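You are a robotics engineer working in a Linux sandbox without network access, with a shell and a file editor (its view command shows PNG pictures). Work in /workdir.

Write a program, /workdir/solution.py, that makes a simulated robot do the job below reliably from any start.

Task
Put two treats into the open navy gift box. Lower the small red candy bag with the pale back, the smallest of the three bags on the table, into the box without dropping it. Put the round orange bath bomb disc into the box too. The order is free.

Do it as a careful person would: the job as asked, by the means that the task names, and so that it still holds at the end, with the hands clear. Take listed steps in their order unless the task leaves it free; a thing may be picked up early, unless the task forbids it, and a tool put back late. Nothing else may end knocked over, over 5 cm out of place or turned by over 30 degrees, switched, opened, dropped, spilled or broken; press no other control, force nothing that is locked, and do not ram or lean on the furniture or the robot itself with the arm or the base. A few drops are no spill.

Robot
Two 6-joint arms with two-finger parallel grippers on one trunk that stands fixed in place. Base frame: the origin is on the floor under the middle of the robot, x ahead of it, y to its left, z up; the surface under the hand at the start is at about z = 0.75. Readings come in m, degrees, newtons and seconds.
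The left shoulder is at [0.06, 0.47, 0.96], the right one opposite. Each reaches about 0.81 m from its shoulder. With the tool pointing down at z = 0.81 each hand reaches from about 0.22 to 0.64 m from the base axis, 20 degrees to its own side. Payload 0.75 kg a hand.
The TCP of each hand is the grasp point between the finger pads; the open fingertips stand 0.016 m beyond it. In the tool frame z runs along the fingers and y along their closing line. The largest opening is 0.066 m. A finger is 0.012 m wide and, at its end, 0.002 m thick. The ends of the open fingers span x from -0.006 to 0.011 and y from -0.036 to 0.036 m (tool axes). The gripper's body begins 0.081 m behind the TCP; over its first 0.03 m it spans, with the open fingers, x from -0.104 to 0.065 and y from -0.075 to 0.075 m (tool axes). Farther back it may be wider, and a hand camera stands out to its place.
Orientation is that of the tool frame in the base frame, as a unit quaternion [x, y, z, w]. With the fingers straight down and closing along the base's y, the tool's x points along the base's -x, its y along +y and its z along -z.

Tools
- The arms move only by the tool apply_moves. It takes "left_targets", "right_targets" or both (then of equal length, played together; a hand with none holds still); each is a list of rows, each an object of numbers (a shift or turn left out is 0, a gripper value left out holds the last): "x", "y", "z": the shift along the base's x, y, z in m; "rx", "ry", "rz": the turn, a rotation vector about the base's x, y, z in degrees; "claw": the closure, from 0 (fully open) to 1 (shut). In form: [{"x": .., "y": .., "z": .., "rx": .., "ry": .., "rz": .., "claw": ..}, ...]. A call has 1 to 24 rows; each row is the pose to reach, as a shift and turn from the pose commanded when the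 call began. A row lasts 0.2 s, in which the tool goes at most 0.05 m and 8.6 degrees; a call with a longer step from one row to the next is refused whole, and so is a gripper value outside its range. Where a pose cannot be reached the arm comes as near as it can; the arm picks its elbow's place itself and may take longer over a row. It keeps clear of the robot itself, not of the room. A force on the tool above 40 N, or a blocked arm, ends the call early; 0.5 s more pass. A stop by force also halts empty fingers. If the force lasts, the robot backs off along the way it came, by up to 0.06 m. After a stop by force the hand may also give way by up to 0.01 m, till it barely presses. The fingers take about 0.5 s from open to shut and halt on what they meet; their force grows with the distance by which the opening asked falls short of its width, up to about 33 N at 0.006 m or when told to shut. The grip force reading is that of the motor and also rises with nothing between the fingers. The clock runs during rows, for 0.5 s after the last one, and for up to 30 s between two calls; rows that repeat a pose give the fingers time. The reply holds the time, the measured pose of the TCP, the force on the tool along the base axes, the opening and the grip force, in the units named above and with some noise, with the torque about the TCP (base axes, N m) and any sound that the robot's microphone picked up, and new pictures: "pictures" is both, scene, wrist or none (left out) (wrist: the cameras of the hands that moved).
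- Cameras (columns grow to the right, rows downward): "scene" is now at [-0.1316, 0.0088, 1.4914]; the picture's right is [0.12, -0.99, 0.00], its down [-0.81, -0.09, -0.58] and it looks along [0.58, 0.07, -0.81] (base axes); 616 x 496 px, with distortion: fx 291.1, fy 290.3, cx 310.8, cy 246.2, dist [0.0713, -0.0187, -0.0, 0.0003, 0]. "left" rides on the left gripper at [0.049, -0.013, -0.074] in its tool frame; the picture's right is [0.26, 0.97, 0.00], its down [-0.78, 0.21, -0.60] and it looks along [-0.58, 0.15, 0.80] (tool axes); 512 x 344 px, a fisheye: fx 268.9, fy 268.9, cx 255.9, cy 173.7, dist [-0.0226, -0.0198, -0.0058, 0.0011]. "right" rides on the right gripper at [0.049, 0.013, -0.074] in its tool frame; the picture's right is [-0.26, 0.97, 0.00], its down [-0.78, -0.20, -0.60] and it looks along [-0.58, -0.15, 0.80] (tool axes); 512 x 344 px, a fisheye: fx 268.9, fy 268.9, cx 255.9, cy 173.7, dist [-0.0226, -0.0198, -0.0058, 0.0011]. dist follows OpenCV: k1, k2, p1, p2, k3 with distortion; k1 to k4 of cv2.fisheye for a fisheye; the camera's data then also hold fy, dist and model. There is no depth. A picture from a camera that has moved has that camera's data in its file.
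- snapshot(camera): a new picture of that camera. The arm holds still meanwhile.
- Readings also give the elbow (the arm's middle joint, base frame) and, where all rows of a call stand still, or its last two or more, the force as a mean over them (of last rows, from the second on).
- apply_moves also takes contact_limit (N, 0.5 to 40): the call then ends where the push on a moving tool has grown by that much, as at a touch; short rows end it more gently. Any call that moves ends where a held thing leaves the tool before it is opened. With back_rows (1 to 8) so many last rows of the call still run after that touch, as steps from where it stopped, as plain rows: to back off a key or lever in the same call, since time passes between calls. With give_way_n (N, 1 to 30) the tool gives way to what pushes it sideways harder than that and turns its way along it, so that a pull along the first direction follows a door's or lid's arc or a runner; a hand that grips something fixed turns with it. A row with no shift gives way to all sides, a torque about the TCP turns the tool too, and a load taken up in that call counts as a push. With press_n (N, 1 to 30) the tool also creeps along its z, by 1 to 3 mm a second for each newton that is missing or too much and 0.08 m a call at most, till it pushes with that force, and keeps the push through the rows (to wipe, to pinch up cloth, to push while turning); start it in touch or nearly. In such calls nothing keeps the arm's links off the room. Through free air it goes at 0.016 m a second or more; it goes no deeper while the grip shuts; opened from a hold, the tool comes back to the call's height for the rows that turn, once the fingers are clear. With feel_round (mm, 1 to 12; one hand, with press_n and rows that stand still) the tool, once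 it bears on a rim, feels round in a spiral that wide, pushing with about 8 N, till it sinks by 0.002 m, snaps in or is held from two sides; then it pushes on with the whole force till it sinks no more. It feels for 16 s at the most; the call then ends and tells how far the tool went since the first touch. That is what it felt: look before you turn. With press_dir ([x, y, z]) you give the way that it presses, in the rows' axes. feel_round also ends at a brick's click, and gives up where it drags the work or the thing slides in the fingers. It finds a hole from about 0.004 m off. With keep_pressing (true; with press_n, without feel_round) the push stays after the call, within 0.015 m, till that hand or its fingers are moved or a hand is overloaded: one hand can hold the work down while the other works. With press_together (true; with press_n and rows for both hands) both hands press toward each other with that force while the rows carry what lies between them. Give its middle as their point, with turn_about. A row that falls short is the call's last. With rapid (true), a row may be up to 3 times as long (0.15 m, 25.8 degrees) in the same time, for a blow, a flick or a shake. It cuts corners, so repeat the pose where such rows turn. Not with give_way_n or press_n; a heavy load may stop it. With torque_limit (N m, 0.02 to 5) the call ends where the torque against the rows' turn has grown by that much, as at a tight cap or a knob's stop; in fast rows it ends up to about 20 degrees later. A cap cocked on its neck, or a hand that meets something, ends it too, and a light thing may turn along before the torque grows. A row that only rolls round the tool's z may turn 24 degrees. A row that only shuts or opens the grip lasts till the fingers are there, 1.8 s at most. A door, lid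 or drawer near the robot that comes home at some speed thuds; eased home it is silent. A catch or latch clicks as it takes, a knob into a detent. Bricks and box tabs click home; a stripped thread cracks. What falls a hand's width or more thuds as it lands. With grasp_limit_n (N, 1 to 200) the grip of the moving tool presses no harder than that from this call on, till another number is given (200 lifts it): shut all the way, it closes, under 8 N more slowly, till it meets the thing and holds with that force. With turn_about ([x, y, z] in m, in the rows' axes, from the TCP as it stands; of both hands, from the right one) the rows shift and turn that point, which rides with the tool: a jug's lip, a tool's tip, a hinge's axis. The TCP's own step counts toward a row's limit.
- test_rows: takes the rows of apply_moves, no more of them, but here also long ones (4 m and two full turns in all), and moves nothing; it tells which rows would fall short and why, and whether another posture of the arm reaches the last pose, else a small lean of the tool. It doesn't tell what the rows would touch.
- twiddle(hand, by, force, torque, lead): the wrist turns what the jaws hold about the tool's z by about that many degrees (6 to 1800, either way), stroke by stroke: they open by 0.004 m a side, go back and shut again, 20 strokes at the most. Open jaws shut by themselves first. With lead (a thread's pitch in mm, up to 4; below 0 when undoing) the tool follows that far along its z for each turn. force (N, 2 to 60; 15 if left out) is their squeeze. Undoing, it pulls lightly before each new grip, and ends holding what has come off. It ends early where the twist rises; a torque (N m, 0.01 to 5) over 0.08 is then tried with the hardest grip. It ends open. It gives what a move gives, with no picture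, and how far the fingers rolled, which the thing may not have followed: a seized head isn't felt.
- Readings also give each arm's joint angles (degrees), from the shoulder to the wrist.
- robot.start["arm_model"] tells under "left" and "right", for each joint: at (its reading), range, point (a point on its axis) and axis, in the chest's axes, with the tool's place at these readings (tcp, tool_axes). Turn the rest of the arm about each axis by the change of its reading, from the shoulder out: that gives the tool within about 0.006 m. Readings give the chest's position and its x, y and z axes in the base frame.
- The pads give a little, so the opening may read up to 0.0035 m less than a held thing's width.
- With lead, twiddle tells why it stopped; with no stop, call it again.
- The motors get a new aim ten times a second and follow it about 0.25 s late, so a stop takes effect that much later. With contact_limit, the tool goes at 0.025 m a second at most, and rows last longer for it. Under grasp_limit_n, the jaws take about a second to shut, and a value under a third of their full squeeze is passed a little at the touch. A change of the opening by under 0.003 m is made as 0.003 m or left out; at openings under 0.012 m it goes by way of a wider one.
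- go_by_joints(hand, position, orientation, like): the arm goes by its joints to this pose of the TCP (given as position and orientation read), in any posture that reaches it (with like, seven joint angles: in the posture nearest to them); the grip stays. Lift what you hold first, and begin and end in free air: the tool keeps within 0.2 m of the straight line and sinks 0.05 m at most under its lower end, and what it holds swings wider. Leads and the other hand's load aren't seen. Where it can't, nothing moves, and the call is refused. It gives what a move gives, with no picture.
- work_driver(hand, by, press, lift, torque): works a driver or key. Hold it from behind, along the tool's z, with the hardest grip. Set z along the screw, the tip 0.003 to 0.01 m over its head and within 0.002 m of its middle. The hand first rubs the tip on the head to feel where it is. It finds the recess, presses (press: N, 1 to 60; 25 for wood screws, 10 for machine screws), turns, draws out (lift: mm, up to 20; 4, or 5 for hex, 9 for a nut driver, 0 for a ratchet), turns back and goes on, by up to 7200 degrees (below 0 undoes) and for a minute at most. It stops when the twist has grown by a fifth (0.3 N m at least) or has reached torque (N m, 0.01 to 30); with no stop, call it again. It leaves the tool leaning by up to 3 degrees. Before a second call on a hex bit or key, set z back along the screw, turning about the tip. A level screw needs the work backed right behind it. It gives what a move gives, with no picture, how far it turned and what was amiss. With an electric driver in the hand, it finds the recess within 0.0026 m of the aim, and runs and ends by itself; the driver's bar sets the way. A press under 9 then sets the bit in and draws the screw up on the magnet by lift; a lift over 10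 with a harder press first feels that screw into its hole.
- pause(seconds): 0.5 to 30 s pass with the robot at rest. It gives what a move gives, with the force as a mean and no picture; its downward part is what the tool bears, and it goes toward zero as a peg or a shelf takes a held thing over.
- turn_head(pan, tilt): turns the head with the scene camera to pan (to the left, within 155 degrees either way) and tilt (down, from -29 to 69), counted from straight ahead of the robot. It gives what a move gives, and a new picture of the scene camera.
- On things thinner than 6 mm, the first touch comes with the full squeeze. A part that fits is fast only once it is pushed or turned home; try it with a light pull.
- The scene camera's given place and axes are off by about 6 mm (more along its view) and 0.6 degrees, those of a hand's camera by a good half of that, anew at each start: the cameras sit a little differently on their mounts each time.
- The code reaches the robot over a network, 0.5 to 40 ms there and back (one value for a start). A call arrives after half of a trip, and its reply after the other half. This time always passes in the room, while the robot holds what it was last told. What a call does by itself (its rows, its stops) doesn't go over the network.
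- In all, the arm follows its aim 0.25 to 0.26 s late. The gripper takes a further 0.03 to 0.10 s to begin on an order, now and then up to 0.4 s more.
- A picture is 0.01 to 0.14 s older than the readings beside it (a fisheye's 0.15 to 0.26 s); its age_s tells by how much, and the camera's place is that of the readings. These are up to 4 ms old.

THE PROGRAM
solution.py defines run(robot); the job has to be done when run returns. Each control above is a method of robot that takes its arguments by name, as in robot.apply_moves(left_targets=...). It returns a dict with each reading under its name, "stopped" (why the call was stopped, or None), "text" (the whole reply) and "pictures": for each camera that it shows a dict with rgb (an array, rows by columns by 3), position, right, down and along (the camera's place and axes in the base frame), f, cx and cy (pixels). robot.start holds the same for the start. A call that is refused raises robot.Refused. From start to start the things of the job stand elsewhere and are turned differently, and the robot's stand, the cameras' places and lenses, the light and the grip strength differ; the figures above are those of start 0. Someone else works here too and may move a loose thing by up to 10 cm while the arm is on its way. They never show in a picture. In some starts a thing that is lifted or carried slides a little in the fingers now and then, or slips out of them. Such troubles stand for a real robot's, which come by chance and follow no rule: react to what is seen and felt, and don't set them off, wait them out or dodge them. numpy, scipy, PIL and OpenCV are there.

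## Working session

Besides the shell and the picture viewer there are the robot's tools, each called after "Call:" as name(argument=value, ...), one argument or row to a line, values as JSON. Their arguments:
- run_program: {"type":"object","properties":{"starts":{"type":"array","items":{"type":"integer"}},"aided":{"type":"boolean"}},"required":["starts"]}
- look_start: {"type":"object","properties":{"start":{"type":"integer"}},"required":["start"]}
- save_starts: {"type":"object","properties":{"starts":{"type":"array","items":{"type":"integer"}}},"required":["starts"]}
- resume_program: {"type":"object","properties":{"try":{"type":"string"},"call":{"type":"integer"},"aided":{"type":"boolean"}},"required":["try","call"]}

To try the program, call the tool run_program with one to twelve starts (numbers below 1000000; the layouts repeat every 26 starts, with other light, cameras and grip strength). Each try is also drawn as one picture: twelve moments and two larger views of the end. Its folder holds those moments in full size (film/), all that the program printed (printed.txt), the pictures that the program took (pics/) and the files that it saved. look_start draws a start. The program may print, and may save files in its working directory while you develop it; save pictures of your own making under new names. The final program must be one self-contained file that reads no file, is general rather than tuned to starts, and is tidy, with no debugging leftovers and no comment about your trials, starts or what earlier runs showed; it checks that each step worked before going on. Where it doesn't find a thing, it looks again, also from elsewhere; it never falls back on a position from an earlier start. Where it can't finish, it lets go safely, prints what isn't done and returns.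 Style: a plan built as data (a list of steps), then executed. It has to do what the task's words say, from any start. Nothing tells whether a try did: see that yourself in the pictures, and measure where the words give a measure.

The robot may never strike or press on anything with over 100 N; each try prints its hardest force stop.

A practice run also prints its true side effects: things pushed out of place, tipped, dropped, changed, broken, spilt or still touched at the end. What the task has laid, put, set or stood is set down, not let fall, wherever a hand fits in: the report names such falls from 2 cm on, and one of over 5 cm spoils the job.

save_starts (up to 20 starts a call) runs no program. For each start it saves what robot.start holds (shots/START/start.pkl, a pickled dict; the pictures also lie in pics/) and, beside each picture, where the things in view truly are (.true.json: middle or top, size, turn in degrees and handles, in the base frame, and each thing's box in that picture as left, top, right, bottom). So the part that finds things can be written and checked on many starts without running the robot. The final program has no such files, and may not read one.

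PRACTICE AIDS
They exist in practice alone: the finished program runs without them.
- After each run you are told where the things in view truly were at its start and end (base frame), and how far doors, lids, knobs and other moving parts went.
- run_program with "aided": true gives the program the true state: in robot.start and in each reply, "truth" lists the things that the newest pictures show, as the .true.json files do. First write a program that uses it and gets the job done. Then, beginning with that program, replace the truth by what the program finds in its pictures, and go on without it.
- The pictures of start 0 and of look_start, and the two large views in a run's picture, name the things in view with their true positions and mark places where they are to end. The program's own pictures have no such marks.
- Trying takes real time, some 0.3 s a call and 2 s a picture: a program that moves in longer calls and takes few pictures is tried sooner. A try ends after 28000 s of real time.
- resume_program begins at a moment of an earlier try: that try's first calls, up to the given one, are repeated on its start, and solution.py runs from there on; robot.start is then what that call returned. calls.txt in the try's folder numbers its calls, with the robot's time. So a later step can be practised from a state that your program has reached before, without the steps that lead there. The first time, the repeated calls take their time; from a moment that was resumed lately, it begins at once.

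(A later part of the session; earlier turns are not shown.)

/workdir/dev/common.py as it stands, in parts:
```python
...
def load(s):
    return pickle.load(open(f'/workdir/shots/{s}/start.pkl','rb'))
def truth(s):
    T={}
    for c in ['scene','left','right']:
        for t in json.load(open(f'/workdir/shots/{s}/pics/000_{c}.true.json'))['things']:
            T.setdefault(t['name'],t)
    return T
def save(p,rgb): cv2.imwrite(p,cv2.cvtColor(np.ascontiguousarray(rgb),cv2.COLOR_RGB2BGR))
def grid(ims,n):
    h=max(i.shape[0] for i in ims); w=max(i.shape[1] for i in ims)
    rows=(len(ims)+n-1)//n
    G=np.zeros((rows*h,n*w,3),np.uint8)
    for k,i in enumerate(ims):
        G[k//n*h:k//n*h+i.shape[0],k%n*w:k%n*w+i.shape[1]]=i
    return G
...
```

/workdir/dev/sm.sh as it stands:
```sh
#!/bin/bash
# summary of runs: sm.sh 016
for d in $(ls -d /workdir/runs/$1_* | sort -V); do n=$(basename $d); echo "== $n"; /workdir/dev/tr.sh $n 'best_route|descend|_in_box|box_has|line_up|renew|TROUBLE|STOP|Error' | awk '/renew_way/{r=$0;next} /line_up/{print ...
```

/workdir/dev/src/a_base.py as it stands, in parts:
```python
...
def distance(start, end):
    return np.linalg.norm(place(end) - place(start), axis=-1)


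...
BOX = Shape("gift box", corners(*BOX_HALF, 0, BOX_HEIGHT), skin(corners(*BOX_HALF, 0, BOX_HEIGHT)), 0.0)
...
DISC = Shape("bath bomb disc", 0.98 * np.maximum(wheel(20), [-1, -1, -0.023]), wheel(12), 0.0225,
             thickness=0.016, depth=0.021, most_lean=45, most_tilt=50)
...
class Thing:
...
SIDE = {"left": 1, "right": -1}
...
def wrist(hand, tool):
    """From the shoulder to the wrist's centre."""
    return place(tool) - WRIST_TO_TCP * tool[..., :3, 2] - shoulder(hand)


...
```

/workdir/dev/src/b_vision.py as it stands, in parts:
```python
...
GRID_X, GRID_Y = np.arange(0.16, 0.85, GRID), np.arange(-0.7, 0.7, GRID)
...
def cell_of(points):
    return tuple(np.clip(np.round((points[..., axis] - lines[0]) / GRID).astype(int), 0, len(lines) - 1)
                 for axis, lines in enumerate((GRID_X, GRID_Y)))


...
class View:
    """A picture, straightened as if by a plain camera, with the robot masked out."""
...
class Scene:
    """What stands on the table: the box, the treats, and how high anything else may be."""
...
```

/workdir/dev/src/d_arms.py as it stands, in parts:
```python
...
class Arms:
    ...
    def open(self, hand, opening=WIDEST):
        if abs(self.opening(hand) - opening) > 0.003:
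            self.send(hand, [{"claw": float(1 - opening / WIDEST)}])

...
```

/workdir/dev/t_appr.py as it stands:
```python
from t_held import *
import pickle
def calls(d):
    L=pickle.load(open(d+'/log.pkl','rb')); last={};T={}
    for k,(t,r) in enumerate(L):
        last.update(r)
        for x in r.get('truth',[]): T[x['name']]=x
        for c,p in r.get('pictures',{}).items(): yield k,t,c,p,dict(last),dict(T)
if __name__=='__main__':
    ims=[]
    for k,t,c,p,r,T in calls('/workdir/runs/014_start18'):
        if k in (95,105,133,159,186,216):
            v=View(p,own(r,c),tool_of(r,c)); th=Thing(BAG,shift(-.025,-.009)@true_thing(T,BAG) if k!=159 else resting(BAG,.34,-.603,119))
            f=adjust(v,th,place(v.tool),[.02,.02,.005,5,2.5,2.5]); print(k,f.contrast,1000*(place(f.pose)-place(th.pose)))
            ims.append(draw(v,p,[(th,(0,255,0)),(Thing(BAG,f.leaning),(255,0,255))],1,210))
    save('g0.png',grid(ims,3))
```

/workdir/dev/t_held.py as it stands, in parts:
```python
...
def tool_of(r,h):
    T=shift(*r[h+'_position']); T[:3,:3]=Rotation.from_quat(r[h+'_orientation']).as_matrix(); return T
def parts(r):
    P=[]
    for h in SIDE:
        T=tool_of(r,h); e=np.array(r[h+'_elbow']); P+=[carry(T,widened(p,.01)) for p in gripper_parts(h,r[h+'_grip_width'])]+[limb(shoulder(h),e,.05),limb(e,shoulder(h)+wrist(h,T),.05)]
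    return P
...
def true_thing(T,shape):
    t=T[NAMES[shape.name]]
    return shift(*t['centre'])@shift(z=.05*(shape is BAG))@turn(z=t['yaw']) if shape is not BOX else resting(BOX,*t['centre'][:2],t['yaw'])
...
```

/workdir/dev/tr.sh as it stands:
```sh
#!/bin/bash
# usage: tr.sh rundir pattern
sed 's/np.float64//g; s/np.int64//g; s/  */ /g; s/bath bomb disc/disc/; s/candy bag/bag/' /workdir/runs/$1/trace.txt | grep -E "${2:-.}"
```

```bash
cd /workdir; dev/sm.sh 016 | cut -c1-420 | grep -v '^R candy.*True 0' | head -60
```

```text
== 016_start38
R bath right cost 5 lean -5 g 10 way right 5 ; W cost 5 180 -7 -5 / -23 -33 0 / 1 6 ;D h 4 plan 0 touch 40 -28 Fz 17 err 4 5 -3 yaw 3 tilt 10/8 foot 0.759 ;disc_in_box 0.0225 1.40 err 5 6 -5 yaw 3 tilt 0/0
== 016_start39
R bath right cost 14 lean -10 g 9 way right 14 ; W cost 12 171 1 -23 / -16 24 8 / 7 0 ;D h 10 plan 8 touch -30 -26 Fz 11 err 2 -1 2 yaw -3 tilt 24/27 foot 0.755 ;disc_in_box 0.0225 1.08 err -3 -5 -5 yaw -2 tilt 0/0
== 016_start40
R bath right cost 4 lean 0 g 7 way right 4 ; W cost 6 180 -9 0 / -19 -32 2 / 3 4 ;D h 5 plan 2 touch 14 -36 Fz 12 err 1 -4 -4 yaw 1 tilt 10/11 foot 0.763 ;disc_in_box 0.0225 1.34 err -3 3 -5 yaw 3 tilt 0/0
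== 016_start41
R bath right cost 15 lean -5 g 8 way right 15 ;STOP clock: 42.0 ;TROUBLE the right arm stopped: stopped in row 3 (right hand): the force on the tool passed its limit at 40 N (the readings are fro ; W cost 16 179 5 -10 / -33 31 8 / 7 0 ;D h 8 plan 8 touch -26 -32 Fz 12 err 1 -6 0 yaw 5 tilt 11/15 foot 0.757 ;STOP clock: 61.0 ;TROUBLE the right arm stopped: stopped in row 3 (right hand): the force on the tool passed it
== 016_start42
R bath right direct False cost 50 lean 0.0 tip -8 open 0.066 g 5 way left 20
R bath left cost 23 lean -15 g 11 way left 23 ; W cost 35 -1 -3 30 / 28 17 19 / 6 0 ;D h 25 plan 19 touch -37 13 Fz 23 err 4 7 3 yaw 9 tilt 32/31 foot 0.768 ;D h 25 plan 19 touch -67 44 Fz 16 err 5 7 3 yaw 9 tilt 31/31 foot 0.768 ;D h 25 plan 19 touch -87 47 Fz 12 err 4 7 3 yaw 9 tilt 30/30 foot 0.768 ;TROUBLE the disc met something on its way into the box ; W cost 29 -1 -1 26 / 32 19 15 / 6 0 ;D h 21 plan 15 touch -
R bath left cost 28 lean 0 tip 8 open 0.066 g 17 way left 28 ; W cost 40 0 -4 15 / 26 17 23 / 7 -1 ;D h 28 plan 23 touch -52 44 Fz 18 err 6 7 2 yaw 7 tilt 16/16 foot 0.775 ;D h 28 plan 23 touch -31 22 Fz 14 err 6 7 2 yaw 7 tilt 16/16 foot 0.775 ;D h 28 plan 23 touch -52 26 Fz 24 err 6 7 2 yaw 6 tilt 16/16 foot 0.775 ;TROUBLE the disc met something on its way into the box ;box_has_moved err -4 10 0 yaw -1 tilt 0/0 ; W
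R bath left cost 26 lean 5 tip -8 open 0.066 g 11 way left 26 ; W cost 36 -1 -3 10 / 31 17 20 / 5 3 ;D h 27 plan 20 touch -29 19 Fz 13 err 5 7 3 yaw 6 tilt 12/13 foot 0.774 ;D h 28 plan 20 touch -60 51 Fz 13 err 5 7 4 yaw 7 tilt 12/13 foot 0.774 ;D h 28 plan 20 touch -60 59 Fz 18 err 5 7 3 yaw 6 tilt 12/13 foot 0.775 ;TROUBLE the disc met something on its way into the box ;box_has_moved err -3 9 0 yaw -2 tilt 0/0 ; W
== 016_start43
R bath right direct False cost 36 lean -25.0 tip 8 open 0.066 g 7 way left 4
R bath left cost 7 lean 0 g 6 way left 7 ; W cost 6 180 6 0 / -2 25 4 / 3 0 ;D h 9 plan 4 touch -90 14 Fz 16 err 3 7 7 yaw -2 tilt 6/6 foot 0.756 ;disc_in_box 0.0225 1.36 err 4 9 -5 yaw -3 tilt 0/0
== 016_start44
R bath left cost 28 lean 35 g 8 way left 28 ; W cost 50 1 -3 -10 / 18 21 30 / 1 15 ;D h 31 plan 30 touch -104 46 Fz 13 err 2 -5 1 yaw 3 tilt 9/10 foot 0.78 ;disc_in_box 0.0225 1.21 err 0 -12 -5 yaw 4 tilt 0/0
R candy left cost 19 lean -55 g 22 way left 19 ;TROUBLE the bag is not where it was seen
R candy left cost 19 lean -55 g 22 way left 19 ;TROUBLE the bag is not where it was seen
R candy left cost 19 lean -55 g 22 way left 19 ;TROUBLE the bag is not where it was seen
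R candy left cost 19 lean -55 g 22 way left 19 ;TROUBLE the bag is not where it was seen
R candy right direct False cost 40 lean 0.0 g 0 way left 18 ;TROUBLE the bag is not where it was seen
== 016_start45
R bath right cost 35 lean 0 g 5 way right 35 ; W cost 40 106 -27 2 / -20 -18 19 / 0 21 ;D h 25 plan 19 touch -21 -64 Fz 14 err -1 5 3 yaw 4 tilt 27/27 foot 0.768 ;D h 23 plan 19 touch -6 -84 Fz 17 err -1 6 3 yaw 3 tilt 28/27 foot 0.766 ;disc_in_box 0.0225 1.05 err 5 5 -5 yaw 4 tilt 0/0
== 016_start46
R bath right direct False cost 40 lean 0.0 g 0 way left 16
R bath left cost 15 lean 0 g 2 way left 15 ; W cost 27 0 -2 7 / 33 19 15 / 6 0 ;D h 19 plan 15 touch -56 -4 Fz 14 err 3 -9 11 yaw 2 tilt 7/8 foot 0.758 ;disc_in_box 0.0225 1.09 err 4 -3 -5 yaw 3 tilt 0/0
== 016_start47
R bath right cost 4 lean 0 g 6 way right 4 ; W cost 6 0 -6 0 / 14 -26 4 / 0 0 ;D h 5 plan 4 touch 34 -18 Fz 13 err 1 -10 1 yaw 3 tilt 7/8 foot 0.756 ;disc_in_box 0.0225 1.27 err 2 -4 -5 yaw 3 tilt 0/0
== 016_start48
R bath left cost 30 lean -5 tip -24 open 0.038 g 28 way left 30 ;box_has_moved err -1 2 0 yaw 1 tilt 0/0 ; W cost 7 -15 -8 5 / 3 -30 1 / 0 0 ;D h 7 plan 1 touch 37 9 Fz 14 err 2 0 -4 yaw -1 tilt 10/9 foot 0.763 ;disc_in_box 0.0225 1.40 err 6 8 -5 yaw 3 tilt 0/0
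== 016_start49
R bath right cost 18 lean -5 tip -16 open 0.051 g 24 way right 18 ;STOP clock: 30.1 ;TROUBLE the right arm stopped: stopped in row 3 (right hand): the force on the tool passed its limit at 40 N (the readings are fro
R bath right cost 18 lean -5 tip -16 open 0.051 g 24 way right 18 ;STOP clock: 61.7 ;TROUBLE the right arm stopped: stopped in row 3 (right hand): the force on the tool passed its limit at 40 N (the readings are fro
R bath right cost 18 lean -5 tip -16 open 0.051 g 24 way right 18 ;STOP clock: 94.4 ;TROUBLE the right arm stopped: stopped in row 2 (right hand): the force on the tool passed its limit at 40 N (the readings are fro
R bath right cost 18 lean -5 tip -16 open 0.051 g 24 way right 18 ; W cost 6 180 -9 -8 / -33 -31 1 / 7 0 ;D h 5 plan 1 touch -2 1 Fz 13 err -2 7 4 yaw 4 tilt 13/14 foot 0.751 ;disc_in_box 0.0225 1.37 err 3 1 -5 yaw 3 tilt 0/0
R candy left cost 13 lean -55 g 12 way left 13 ;TROUBLE the bag is not where it was seen
R candy left cost 13 lean -55 g 12 way left 13 ;TROUBLE the bag is not where it was seen
R candy left cost 13 lean -55 g 12 way left 13 ;TROUBLE the bag is not where it was seen
```

```bash
cd /workdir; for s in 44 49; do echo == $s; dev/tr.sh 016_start$s 'adjust candy|best_route candy|candidates candy|TROUBLE' | cut -c1-130 | tail -24 | head -18; done; dev/tr.sh 016_start41 | grep -B6 -A1 STOP | cut -c1-150
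```

```text
== 44
206.8 #100 adjust candy c 0.23 d 1 6 0 at 561 286 835 err -7 -8 0 yaw 5 tilt 0/0 warm 0.49
206.8 #100 TROUBLE the bag is not where it was seen
215.0 #104 candidates candy 0.135 1.03 530 276 ; 0.54 328 -603
221.3 #107 candidates candy 0.135 0.96 536 278 ; 0.57 328 -601
221.3 #107 candidates candy 0.135 1.01 532 275 ; 0.49 628 569
239.6 #115 candidates candy 0.135 0.87 558 291 ; 0.58 512 293
239.6 #115 candidates candy 0.135 0.86 562 285 ; 0.45 512 287
239.6 #115 candidates candy 0.135 0.54 543 282 ; 0.46 514 286
257.9 #123 candidates candy 0.135 0.45 358 -362 ; 0.42 353 -573
257.9 #123 candidates candy 0.135 0.22 632 314 ; 0.12 672 -385
257.9 #123 candidates candy 0.135 0.28 348 -288 ; 0.19 560 -548
257.9 #123 best_route candy right direct False cost 40 lean 0.0 tip 0 open 0.066 g 0 way left 18
268.7 #125 adjust candy c 0.29 d 25 3 1 at 352 -597 836 err -216 -891 1 yaw 56 tilt 0/0 warm 0.67
270.8 #127 adjust candy c 0.21 d 3 -1 -1 at 355 -598 834 err -213 -892 -1 yaw 57 tilt 0/0 warm 0.60
270.8 #127 TROUBLE the bag is not where it was seen
276.7 #130 candidates candy 0.135 1.01 532 276 ; 0.54 328 -603
282.9 #133 candidates candy 0.135 0.96 537 278 ; 0.57 329 -604
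282.9 #133 candidates candy 0.135 0.99 533 275 ; 0.48 628 569
== 49
213.7 #106 adjust candy c 0.20 d -9 3 1 at 494 237 836 err -6 5 1 yaw -2 tilt 0/0 warm 0.36
213.7 #106 TROUBLE the bag is not where it was seen
222.1 #110 candidates candy 0.135 0.77 478 225 ; 0.53 640 526
228.1 #113 candidates candy 0.135 0.83 479 217 ; 0.49 347 -655
228.1 #113 candidates candy 0.135 0.77 475 230 ; 0.50 636 529
246.3 #121 candidates candy 0.135 0.38 497 239 ; 0.24 684 509
246.3 #121 candidates candy 0.135 0.58 508 232 ; 0.32 717 501
246.3 #121 candidates candy 0.135 0.08 419 115 ; 0.08 581 413
264.5 #129 candidates candy 0.135 0.48 384 -419 ; 0.39 398 -613
264.5 #129 candidates candy 0.135 0.11 658 340 ; 0.05 672 367
264.5 #129 candidates candy 0.135 0.28 383 -336 ; 0.00 400 11
264.5 #129 best_route candy left direct True cost 13 lean -55 tip 0 open 0.066 g 12 way left 13
275.7 #132 adjust candy c 0.52 d 24 17 -5 at 503 234 830 err 3 2 -5 yaw -4 tilt 0/0 warm 0.50
279.6 #134 adjust candy c 0.16 d -7 2 1 at 496 236 836 err -4 4 1 yaw -1 tilt 0/0 warm 0.36
279.6 #134 TROUBLE the bag is not where it was seen
288.2 #138 candidates candy 0.135 0.78 477 223 ; 0.53 637 525
294.3 #141 candidates candy 0.135 0.78 478 218 ; 0.53 347 -654
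294.3 #141 candidates candy 0.135 0.75 475 230 ; 0.51 639 532
 28.1 #8 adjust bath c 0.44 d -6 -1 -3 at 382 -157 769 err 4 -10 -4 yaw 3 tilt 0/0 warm 0.11
 29.4 #10 adjust bath c 0.60 d -1 3 -3 at 381 -154 769 err 3 -7 -4 yaw 6 tilt 0/0 warm 0.17
 29.4 #10 approach r 377 -161 829 F 2 3 6 w 0.066
 34.5 #14 grip r 381 -156 790 F 3 3 5 w 0.0152 | held at 381 -155 772 err 0 -6 -2 yaw 5 tilt 1/2 foot 0.75
 35.8 #15 lift r 379 -158 822 F -2 -2 -10 w 0.0152 | held at 380 -157 804 err 1 -4 -1 yaw 5 tilt 1/2 foot 0.781
 35.8 #15 renew_way cost 17 180 0 -9 / -33 24 9 / 7 0
 42.0 #18 STOP clock: 42.0
left_position: [0.2785, 0.5016, 1.1002]
--
 54.0 #29 advance e 0 -1 1 Fz 1 w 0.0152
 55.1 #30 advance e -1 0 0 Fz -1 w 0.0152
 56.0 #31 advance e 2 3 6 Fz 6 w 0.0152
 56.9 #32 advance e -3 -5 -7 Fz -0 w 0.0152
 57.7 #33 advance e -2 2 0 Fz 0 w 0.0152
 58.4 #34 descend h 8 plan 8 touch -26 -32 r 431 -12 802 F 7 9 12 w 0.0152 | held at 428 -15 786 err 1 -6 0 yaw 5 tilt 11/15 foot 0.757
 61.0 #37 STOP clock: 61.0
left_position: [0.2782, 0.5016, 1.1004]
--
right_position: [0.4319, -0.0178, 0.8147]
right_orientation: [0.607, 0.792, -0.007, -0.063]
right_contact_force: [-24.3, -26.8, 0.7]
right_ft_torque: [0.17, -0.27, -0.07]
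right_grip_widt
 61.0 #37 TROUBLE the right arm stopped: stopped in row 3 (right hand): the force on the tool passed its limit at 40 N (the readings are from after th
 69.8 #45 STOP clock: 69.8
left_position: [0.2782, 0.5016, 1.1004]
```

```bash
cd /workdir/dev; cat > t_fr.py <<'EOF'
from t_appr import *
for d in sorted(sum([glob.glob('../runs/'+a+'_*') for a in sys.argv[1:]],[])):
  L=pickle.load(open(d+'/log.pkl','rb')); last={}; rows=[]; o=[]
  for k,(t,r) in enumerate(L):
    prev=dict(last); last.update(r)
    if 'left_position' not in r or not prev: continue
    for h in SIDE:
        if distance(tool_of(prev,h),tool_of(last,h))<.002 and not r.get('stopped'): continue
        re=np.linalg.norm(wrist(h,tool_of(last,h))); F=np.linalg.norm(last[h+'_contact_force']); rows.append((h=='left',re,F))
        if r.get('stopped') and h in r['stopped']: o.append(f"{t}:{re:.3f} bend {last[h+'_joint angles'][3]} F {F:.0f} moved {1000*distance(tool_of(prev,h),tool_of(last,h)):.0f}")
  A=np.array(rows)
  print(d[-7:],' | '.join(' '.join('%2.0f'%A[(A[:,0]==l)&(A[:,1]>a)&(A[:,1]<=b),2].max(initial=0) for a,b in((.5,.56),(.56,.575),(.575,.585),(.585,.59),(.59,.595),(.595,.7))) for l in(1,0)),*o)
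EOF
python3 t_fr.py 015 016; grep -A22 STOP ../runs/016_start49/trace.txt | head -5; python3 - <<'EOF'
import pickle
L=pickle.load(open('/workdir/runs/016_start41/log.pkl','rb'))
print(L[37][1]['text'][-900:])
EOF
```

```text
start26 31 25 33  0 34  0 | 22 31  0  0 39 13
start27 17 32 35  0  0 33 | 26 27  0  0  0  0
start28 16 32  0  0 14  0 | 19 25 36 33 10  0
start29 25 33 35  0 26  0 |  8 29 33  0  0  0
start30 30 28 34  0  0 34 | 23 32  0  0  0  0
start31 27 29 31 30 21  0 | 12 12  0  0  0  0
start32 25 30 34  0  0  0 |  0  0  0  0  0  0
start33 26 13 10  0 35  0 | 24 32  0 32  0 30
start34 28 30 34  0  0  0 | 27 27  0  0  0  0
start35 30 31 27  0  0  0 | 24 26 35  0  0  0
start36 25 33 35 39 35  0 | 25 25  0  0  0  0
start37 28 32  0 35  0 30 | 20 24  0  0  0  0
start38 24 31 29  0  0  0 | 25 28  0 36 35  0
start39  0 35 30  0  0  0 | 18 29  0  0  0 24
start40 23 34 30 25  0  0 | 29 34  0  0  0  0
start41 25 34 37  0  0 34 |  0 32  0  0 39 35 line_up:0.596 bend 32.7 F 22 moved 13 :0.592 bend 35.9 F 36 moved 13 recover:0.593 bend 35.2 F 24 moved 2
start42 28 31 22 39 40 34 | 20 26  0  0  0 22
start43 30 33  0 37  0  0 | 24 28  0  0  0  0
start44 25 31 34 38 35 32 | 21  0  0  0 24 30
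start45 24 33 23  0  0  0 | 20  0  0 32 38 34
start46 27 27 38 39 37 31 | 20  9 19  0  0  0
start47 27 34 28  0  0  0 | 24  0  0  0  0  0
start48 30 30 36  0  0 36 |  0  0  0  0  0  0
start49 26  8  0  0 35 31 | 23 28  0  0 25  0 grip:0.487 bend 84.3 F 10 moved 13 grip:0.487 bend 84.4 F 9 moved 13 grip:0.483 bend 85.5 F 11 moved 2
 30.1 #11 STOP clock: 30.1
left_position: [0.2777, 0.4997, 1.1043]
left_orientation: [-0.002, 1.0, 0.008, -0.001]
left_contact_force: [-1.6, -0.9, -3.5]
left_ft_torque: [0.07, -0.31, -0.03]
, 0.0]
left_ft_torque: [0.03, -0.08, 0.04]
left_grip_width: 0.066
left_grasp_force: 0.1
left_joint angles: [-8.3, -25.8, 0.0, 107.4, 0.1, 98.2, -8.0]
left_elbow: [-0.016, 0.4591, 1.2561]
right_position: [0.4319, -0.0178, 0.8147]
right_orientation: [0.607, 0.792, -0.007, -0.063]
right_contact_force: [-24.3, -26.8, 0.7]
right_ft_torque: [0.17, -0.27, -0.07]
right_grip_width: 0.0292
right_grasp_force: 0.1
right_joint angles: [48.2, 61.4, 0.0, 35.9, 7.1, 84.0, 122.2]
right_elbow: [0.255, -0.252, 1.051]
right joints allow a turn about the tool's z of: [50.0, -290.0]
chest position: [-0.0001, -0.0001, 0.9599]
chest axes: [[1.0, 0.0, 0.0], [0.0, 1.0, 0.0], [0.0, 0.0, 1.0]]
head pan, tilt: [0.0, 40.1]
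stops so far: 2, the hardest at 40 N
stopped in row 3 (right hand): the force on the tool passed its limit at 40 N (the readings are from after the stop); the commanded pose is now the measured one
```

```bash
cd /workdir/dev; ./tr.sh 016_start49 '^ *[0-9.]+ #' | grep -v candid | head -32 | cut -c1-160; cat > t_x.py <<'EOF'
from t_appr import *
L=pickle.load(open('/workdir/runs/016_start49/log.pkl','rb'))
for k in range(7,16):
    r=L[k][1]
    if 'right_position' in r: print(k,L[k][0],r['right_position'],r['right_contact_force'],r['right_ft_torque'],r['right_joint angles'],r.get('sound'))
ims=[p['rgb'] for k,t,c,p,r,T in calls('/workdir/runs/016_start49') if k in(8,10)]
save('g0.png',grid(ims,2))
EOF
python3 t_x.py; ls ../runs/016_start49/film
```

```text
 10.0 #4 survey gift at 492 -75 816 err -2 -3 0 yaw -2 tilt 0/0 | candy at 478 225 835 err -22 -7 0 yaw 0 tilt 0/0 | bath at 494 -220 772 err -2 3 -1 yaw 3 tilt
 10.0 #4 best_route bath right direct True cost 18 lean -5 tip -16 open 0.051 g 24 way right 18
 27.3 #8 adjust bath c 0.79 d 6 -2 3 at 500 -222 775 err 4 1 2 yaw 3 tilt 0/0 warm 0.86
 28.4 #10 adjust bath c 0.86 d 3 1 2 at 504 -222 775 err 8 1 2 yaw 3 tilt 0/0 warm 0.92
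 28.4 #10 approach r 505 -241 840 F -14 -6 9 w 0.051
 30.1 #11 STOP clock: 30.1
 30.1 #11 TROUBLE the right arm stopped: stopped in row 3 (right hand): the force on the tool passed its limit at 40 N (the readings are from after the stop); t
 33.4 #14 recover empty
 42.2 #17 survey gift at 492 -75 816 err -2 -3 0 yaw -2 tilt 0/0 | candy at 478 225 835 err -22 -7 0 yaw 0 tilt 0/0 | bath at 494 -220 772 err -2 3 -1 yaw 3 til
 42.2 #17 best_route bath right direct True cost 18 lean -5 tip -16 open 0.051 g 24 way right 18
 58.7 #21 adjust bath c 0.84 d 6 -3 -1 at 500 -222 772 err 4 1 -1 yaw 3 tilt 0/0 warm 0.91
 60.0 #23 adjust bath c 0.85 d 4 0 2 at 504 -222 775 err 8 1 2 yaw 3 tilt 0/0 warm 0.92
 60.0 #23 approach r 505 -240 841 F -13 -7 13 w 0.051
 61.7 #24 STOP clock: 61.7
 61.7 #24 TROUBLE the right arm stopped: stopped in row 3 (right hand): the force on the tool passed its limit at 40 N (the readings are from after the stop); t
 65.1 #27 recover empty
 73.9 #30 survey gift at 492 -75 816 err -2 -3 0 yaw -2 tilt 0/0 | candy at 478 224 835 err -22 -8 0 yaw 0 tilt 0/0 | bath at 494 -220 772 err -2 3 -1 yaw 2 til
 73.9 #30 best_route bath right direct True cost 18 lean -5 tip -16 open 0.051 g 24 way right 18
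 90.1 #34 adjust bath c 0.78 d 6 -2 1 at 500 -222 773 err 4 1 0 yaw 2 tilt 0/0 warm 0.83
 91.2 #36 adjust bath c 0.86 d 1 0 -1 at 501 -222 772 err 5 1 -1 yaw 3 tilt 0/0 warm 0.92
 91.2 #36 approach r 500 -241 832 F -13 -6 3 w 0.051
 94.4 #39 STOP clock: 94.4
 94.4 #39 TROUBLE the right arm stopped: stopped in row 2 (right hand): the force on the tool passed its limit at 40 N (the readings are from after the stop); t
 99.1 #44 recover empty
108.1 #47 survey gift at 492 -75 816 err -2 -3 0 yaw -2 tilt 0/0 | candy at 478 225 835 err -22 -7 0 yaw 1 tilt 0/0 | bath at 494 -220 772 err -2 3 -1 yaw 3 til
108.1 #47 best_route bath right direct True cost 18 lean -5 tip -16 open 0.051 g 24 way right 18
123.4 #51 adjust bath c 0.84 d 6 -3 -1 at 500 -223 772 err 4 0 -1 yaw 2 tilt 0/0 warm 0.91
124.7 #53 adjust bath c 0.87 d 0 0 -1 at 500 -223 771 err 4 0 -2 yaw 3 tilt 0/0 warm 0.94
124.7 #53 approach r 500 -242 827 F -12 -6 2 w 0.051
129.1 #57 grip r 504 -228 792 F -6 -3 4 w 0.015 | held at 501 -221 773 err 3 -1 -2 yaw 5 tilt 16/18 foot 0.75
130.4 #58 lift r 504 -235 823 F -1 0 -9 w 0.015 | held at 501 -229 804 err 4 -1 -2 yaw 5 tilt 16/17 foot 0.78
130.4 #58 renew_way cost 6 180 4 -5 / -31 23 1 / 6 0
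7 approach [0.4915, -0.2509, 0.8701] [2.2, 0.6, 5.3] [-0.01, 0.35, 0.09] [19.9, 29.1, 0.0, 87.2, 19.8, 61.1, -156.0] None
9 approach [0.5046, -0.2409, 0.8405] [-14.4, -6.1, 9.2] [-0.74, 0.24, -0.17] [21.1, 33.5, 0.0, 85.4, 18.6, 56.7, -154.6] None
11 grip [0.5144, -0.2334, 0.8429] [-9.2, -3.5, -1.1] [0.08, -0.31, -0.12] [21.4, 34.0, 0.0, 84.3, 19.3, 54.9, -154.9] None
12 recover [0.5146, -0.2334, 0.8431] [-8.9, -2.9, -1.3] [0.12, -0.29, -0.1] [21.4, 34.0, 0.0, 84.2, 19.3, 54.9, -154.9] None
13 recover [0.5152, -0.2333, 0.843] [6.6, 3.5, 2.6] [0.03, 0.35, 0.03] [21.4, 34.0, 0.0, 84.2, 19.3, 54.7, -155.0] None
14 recover [0.502, -0.2459, 0.8399] [15.7, 6.2, -5.7] [0.14, -0.28, -0.09] [20.8, 33.0, 0.0, 86.4, 18.3, 56.5, -154.1] None
15 survey [0.4022, -0.3623, 1.0453] [11.9, 4.3, 2.8] [0.23, -0.33, 0.06] [18.7, -5.5, 0.0, 99.6, -2.3, 77.6, -70.6] None
00_0s.png
01_27s.png
02_51s.png
03_82s.png
04_108s.png
05_140s.png
06_164s.png
07_197s.png
08_222s.png
09_255s.png
10_293s.png
11_331s.png
```

View /workdir/dev/g0.png

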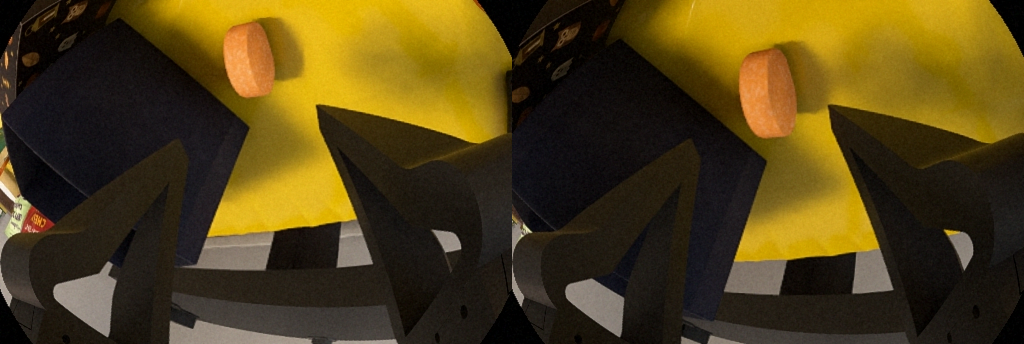

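```bash
cd /workdir/dev; cat > t_x.py <<'EOF'
from t_appr import *
for k,t,c,p,r,T in calls('/workdir/runs/016_start49'):
    if k==4:
        v=View(p,parts(r)); box=Thing(BOX,true_thing(T,BOX)); sc=Scene(v,box,{DISC.name:Thing(DISC,true_thing(T,DISC))})
        print([(n,x['centre'],x.get('size')) for n,x in T.items() if 'bask' in n or 'plush' in n or 'tag' in n])
        H=sc.heights; i0,j0=cell_of(np.array([.40,-.46,0])); i1,j1=cell_of(np.array([.68,-.2,0]))
        print('     ',*['%3d'%(100*y) for y in GRID_Y[j0:j1:2]])
        for i in range(i0,i1,2): print('%.3f'%GRID_X[i],*['%3d'%(100*h) for h in H[i,j0:j1:2]])
        A=p['rgb'][150:350,330:616]
im=cv2.imread('/workdir/runs/016_start49/film/01_27s.png')[...,::-1]; print(im.shape)
s=im.shape[1]/616
B=im[int(150*s):int(350*s),int(330*s):]
save('g0.png',grid([cv2.resize((255*(x/255)**.7).astype('u1'),(715,500),interpolation=cv2.INTER_CUBIC) for x in(A,B)],2))
EOF
python3 t_x.py
```

```text
[('wooden gift tag', [0.445, -0.565, 0.752], [0.084, 0.05, 0.004]), ('candy corn plush toy', [0.695, -0.54, 0.843], None)]
      -45 -44 -42 -41 -39 -37 -36 -34 -33 -31 -29 -28 -26 -25 -23 -21
0.400   5   5   5   5   5   0   0   0   0   0   0   0   0   0   0   0
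0.416   3   3   3   3   3   0   0   0   0   0   0   0   0   0   0   0
0.432   1   1   1   1   0   0   0   0   0   0   0   0   0   0   0   0
0.448   0   0   0   0   0   0   0   0   0   0   0   0   0   0   0   0
0.464   0   0   0   0   0   0   0   0   0   0   0   0   0   0   0   0
0.480   0   0   0   0   0   0   0   0   0   0   0   0   0   0   0   0
0.496   0   0   0   0   0   0   0   0   0   0   0   0   0   0   0   0
0.512  13  13  13  13  16  20  20   0   0   0   0   0   0   0   0   0
0.528  13  13  13  14  18  20  20  20   0   0   0   0   0   0   0   0
0.544  11  11  11  14  19  20  20  20   0   0   0   0   0   0   0   0
0.560  10  10  12  16  20  20  20  20   0   0   0   0   0   0   0   0
0.576   8   9  13  17  20  20  20  20   0   0   0   0   0   0   0   0
0.592   6   9  13  20  20  20  20  20   0   0   0   0   0   0   0   0
0.608   7  11  20  20  20  20  20  20   0   0   0   0   0   0   0   0
0.624   7  11  20  20  20  20  20  20   0   0   0   0   0   0   0   0
0.640   9  20  20  20  20  20  20  20   0   0   0   0   4   5   5   0
0.656   9  20  20  20  20  20  20  20   0   0   0   2   4   5   6   6
0.672  19  20  20  20  20  20  20  20   0   0   0   1   3   4   6   6
(400, 640, 3)
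```

View /workdir/dev/g0.png

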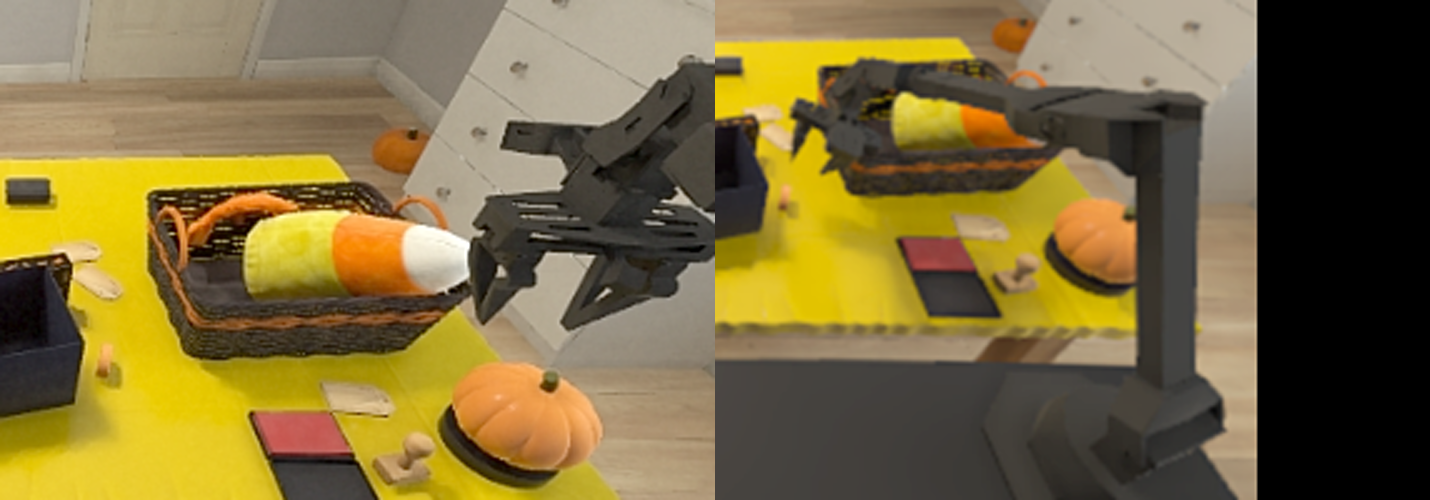

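```bash
cd /workdir/dev; cat > t_x.py <<'EOF'
from t_appr import *
for d in sorted(glob.glob('../runs/01[456]_*')):
  L=pickle.load(open(d+'/log.pkl','rb')); last={}; M={}
  for k,(t,r) in enumerate(L):
    prev=dict(last); last.update(r)
    if 'left_position' not in r or not prev: continue
    for h in SIDE:
        if distance(tool_of(prev,h),tool_of(last,h))<.002: continue
        M.setdefault(t,[]).append((np.linalg.norm(last[h+'_ft_torque']),last[h+'_contact_force'][2]))
  tr=open(d+'/trace.txt').read().split('\n'); sl=[]
  for i,l in enumerate(tr):
    if ' lift ' in l and 'w 0.015' in l:
        for m in tr[i:i+5]:
            if 'adjust bath' in m: sl.append(m.split(' d ')[1].split(' at')[0]); break
  print(d[-7:],*[f"{t[:4]} {np.max(M[t],0)[0]:.2f}/{np.max(M[t],0)[1]:.0f}" for t in('survey','approach','grip','lift','line_up') if t in M],sl[:2])
EOF
python3 t_x.py; python3 -c "
from common import *
for s in (6,):
    T=truth(s); print(T['boo basket'])"
```

```text
start18 surv 0.44/10 appr 0.43/7 grip 0.41/7 lift 0.44/-9 line 0.47/4 ['-2 4 5']
start22 surv 0.43/7 appr 0.36/7 grip 0.40/8 lift 0.35/-8 line 0.38/11 ['-1 2 8']
start26 surv 0.47/9 appr 0.44/7 grip 0.45/8 lift 0.45/-12 line 0.48/10 ['1 -1 -2']
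start27 surv 0.43/8 appr 0.43/7 grip 0.41/7 lift 0.37/-11 line 0.43/9 ['3 -3 -3']
start28 surv 0.42/9 appr 0.40/7 grip 0.40/7 lift 0.41/-10 line 0.37/8 ['1 0 1']
start29 surv 0.44/8 appr 0.41/6 grip 0.43/7 lift 0.41/-9 line 0.44/9 ['0 -3 3']
start30 surv 0.47/8 appr 0.46/6 grip 0.54/7 lift 0.47/-9 line 0.46/10 ['2 2 2', '3 2 2']
start31 surv 0.39/7 appr 0.38/5 grip 0.39/6 lift 0.38/-8 line 0.39/6 ['0 -1 3', '1 -2 1']
start32 surv 0.47/7 appr 0.48/8 grip 0.46/8 lift 0.47/-8 line 0.47/8 ['0 -7 4']
start33 surv 0.45/8 appr 0.42/7 grip 0.44/8 lift 0.41/-8 line 0.44/10 ['-2 2 0']
start34 surv 0.46/6 appr 0.46/6 grip 0.47/8 lift 0.42/-9 line 0.46/7 ['-1 -2 1']
start35 surv 0.50/10 appr 0.46/7 grip 0.47/7 lift 0.48/-12 line 0.48/5 ['3 0 2']
start36 surv 0.50/9 appr 0.51/8 grip 0.56/7 lift 0.43/-9 line 0.51/6 ['-2 2 1', '-1 0 -3']
start37 surv 0.41/10 appr 0.41/6 grip 0.39/8 lift 0.38/-8 line 0.41/10 ['1 -2 -8', '-2 2 6']
start38 surv 0.44/7 appr 0.40/7 grip 0.45/6 lift 0.40/-10 line 0.46/9 ['3 3 -1']
start39 surv 0.49/10 appr 0.41/8 grip 0.50/6 lift 0.48/-9 line 0.44/9 ['1 -2 1']
start40 surv 0.44/10 appr 0.45/6 grip 0.43/7 lift 0.40/-9 line 0.46/9 ['2 0 -4']
start41 surv 0.39/9 appr 0.37/7 grip 0.37/6 lift 0.36/-10 line 0.38/8 []
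start42 surv 0.47/8 appr 0.46/7 grip 0.47/6 lift 0.45/-8 line 0.50/4 ['1 1 0', '2 3 3']
start43 surv 0.49/8 appr 0.51/7 grip 0.46/6 lift 0.45/-8 line 0.52/10 ['0 0 1', '1 -1 7']
start44 surv 0.43/8 appr 0.46/7 grip 0.34/4 lift 0.35/-7 line 0.39/3 ['-1 1 3']
start45 surv 0.39/8 appr 0.35/6 grip 0.39/6 lift 0.36/-10 line 0.39/5 ['0 1 0']
start46 surv 0.53/10 appr 0.44/7 grip 0.49/5 lift 0.45/-9 line 0.42/3 ['1 2 -3', '-1 8 7']
start47 surv 0.49/8 appr 0.45/8 grip 0.47/7 lift 0.44/-11 line 0.47/10 ['-1 -3 4']
start48 surv 0.41/7 appr 0.41/7 grip 0.40/7 lift 0.36/-7 line 0.39/11 ['0 -2 3']
start49 surv 0.44/8 appr 1.00/13 grip 2.69/36 lift 0.33/-9 line 0.37/7 ['-1 -1 4']Traceback (most recent call last):
  File "<string>", line 4, in <module>
    T=truth(s); print(T['boo basket'])
                      ~^^^^^^^^^^^^^^
KeyError: 'boo basket'
```

```bash
cd /workdir; python3 - <<'EOF'
import glob,re
first={'candy':[],'bath':[]}; later={'candy':[],'bath':[]}
for d in sorted(glob.glob('runs/016_*')):
    n=None
    for l in open(d+'/trace.txt'):
        if 'best_route' in l: n=0
        elif ' approach ' in l or 'TROUBLE' in l: n=None
        elif ' adjust ' in l and n is not None:
            w=l.split(); k=w[3]; (later if n else first)[k].append((float(w[5]),float(w[-1]))); n+=1
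for nm,D in(('first',first),('later',later)):
    for k,v in D.items(): print(nm,k,'contrast',sorted(x[0] for x in v)[:14],'warm',sorted(x[1] for x in v)[:6])
EOF
for s in 38 39 40 41 43 45 46 47 48; do dev/tr.sh 016_start$s ' lift |descend|bag_in' | tail -3 | sed 's/.*err/err/; s/.*bag_in_box//' | tr '\n' ';'; echo; done
```

```text
first candy contrast [0.29, 0.39, 0.4, 0.44, 0.48, 0.51, 0.51, 0.51, 0.51, 0.52, 0.52, 0.52, 0.54, 0.54] warm [0.38, 0.39, 0.4, 0.4, 0.42, 0.42]
first bath contrast [0.44, 0.49, 0.51, 0.55, 0.58, 0.65, 0.66, 0.66, 0.68, 0.7, 0.7, 0.73, 0.75, 0.76] warm [0.06, 0.11, 0.23, 0.32, 0.37, 0.46]
later candy contrast [0.16, 0.2, 0.2, 0.21, 0.23, 0.23, 0.24, 0.24, 0.33, 0.37, 0.37, 0.37, 0.38, 0.42] warm [0.29, 0.36, 0.36, 0.37, 0.39, 0.41]
later bath contrast [0.6, 0.63, 0.65, 0.73, 0.75, 0.76, 0.79, 0.79, 0.81, 0.82, 0.82, 0.82, 0.85, 0.86] warm [0.17, 0.18, 0.59, 0.72, 0.72, 0.75]
err -13 2 1 yaw 0 tilt 1/2 foot 0.754; False 0.27 of 0.28; True 0.35 of 0.14;
err 22 -6 3 yaw 1 tilt 1/7 foot 0.773;err 10 0 -1 yaw 3 tilt 0/1 foot 0.754; True 0.60 of 0.28;
err -5 -5 -1 yaw 2 tilt 1/1 foot 0.777;err 7 -13 -1 yaw 1 tilt 1/3 foot 0.754; True 0.59 of 0.28;
err -14 -18 1 yaw -2 tilt 0/5 foot 0.778;err -2 -6 6 yaw 0 tilt 5/3 foot 0.753; True 0.54 of 0.28;
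err -3 0 -1 yaw -5 tilt 1/3 foot 0.783;err 1 -4 -1 yaw -2 tilt 5/6 foot 0.753; True 0.63 of 0.28;
err 10 -3 0 yaw -3 tilt 1/2 foot 0.772;err 11 -4 3 yaw -4 tilt 5/5 foot 0.753; True 0.44 of 0.28;
err -12 2 -1 yaw -1 tilt 0/1 foot 0.776;err -9 2 0 yaw 1 tilt 3/2 foot 0.753; True 0.41 of 0.28;
err 6 -1 0 yaw 0 tilt 0/4 foot 0.778;err -11 -9 9 yaw -1 tilt 1/2 foot 0.754; True 0.67 of 0.28;
err 2 12 0 yaw -3 tilt 0/1 foot 0.785;err 0 -3 5 yaw 2 tilt 1/1 foot 0.754; True 0.63 of 0.28;
```

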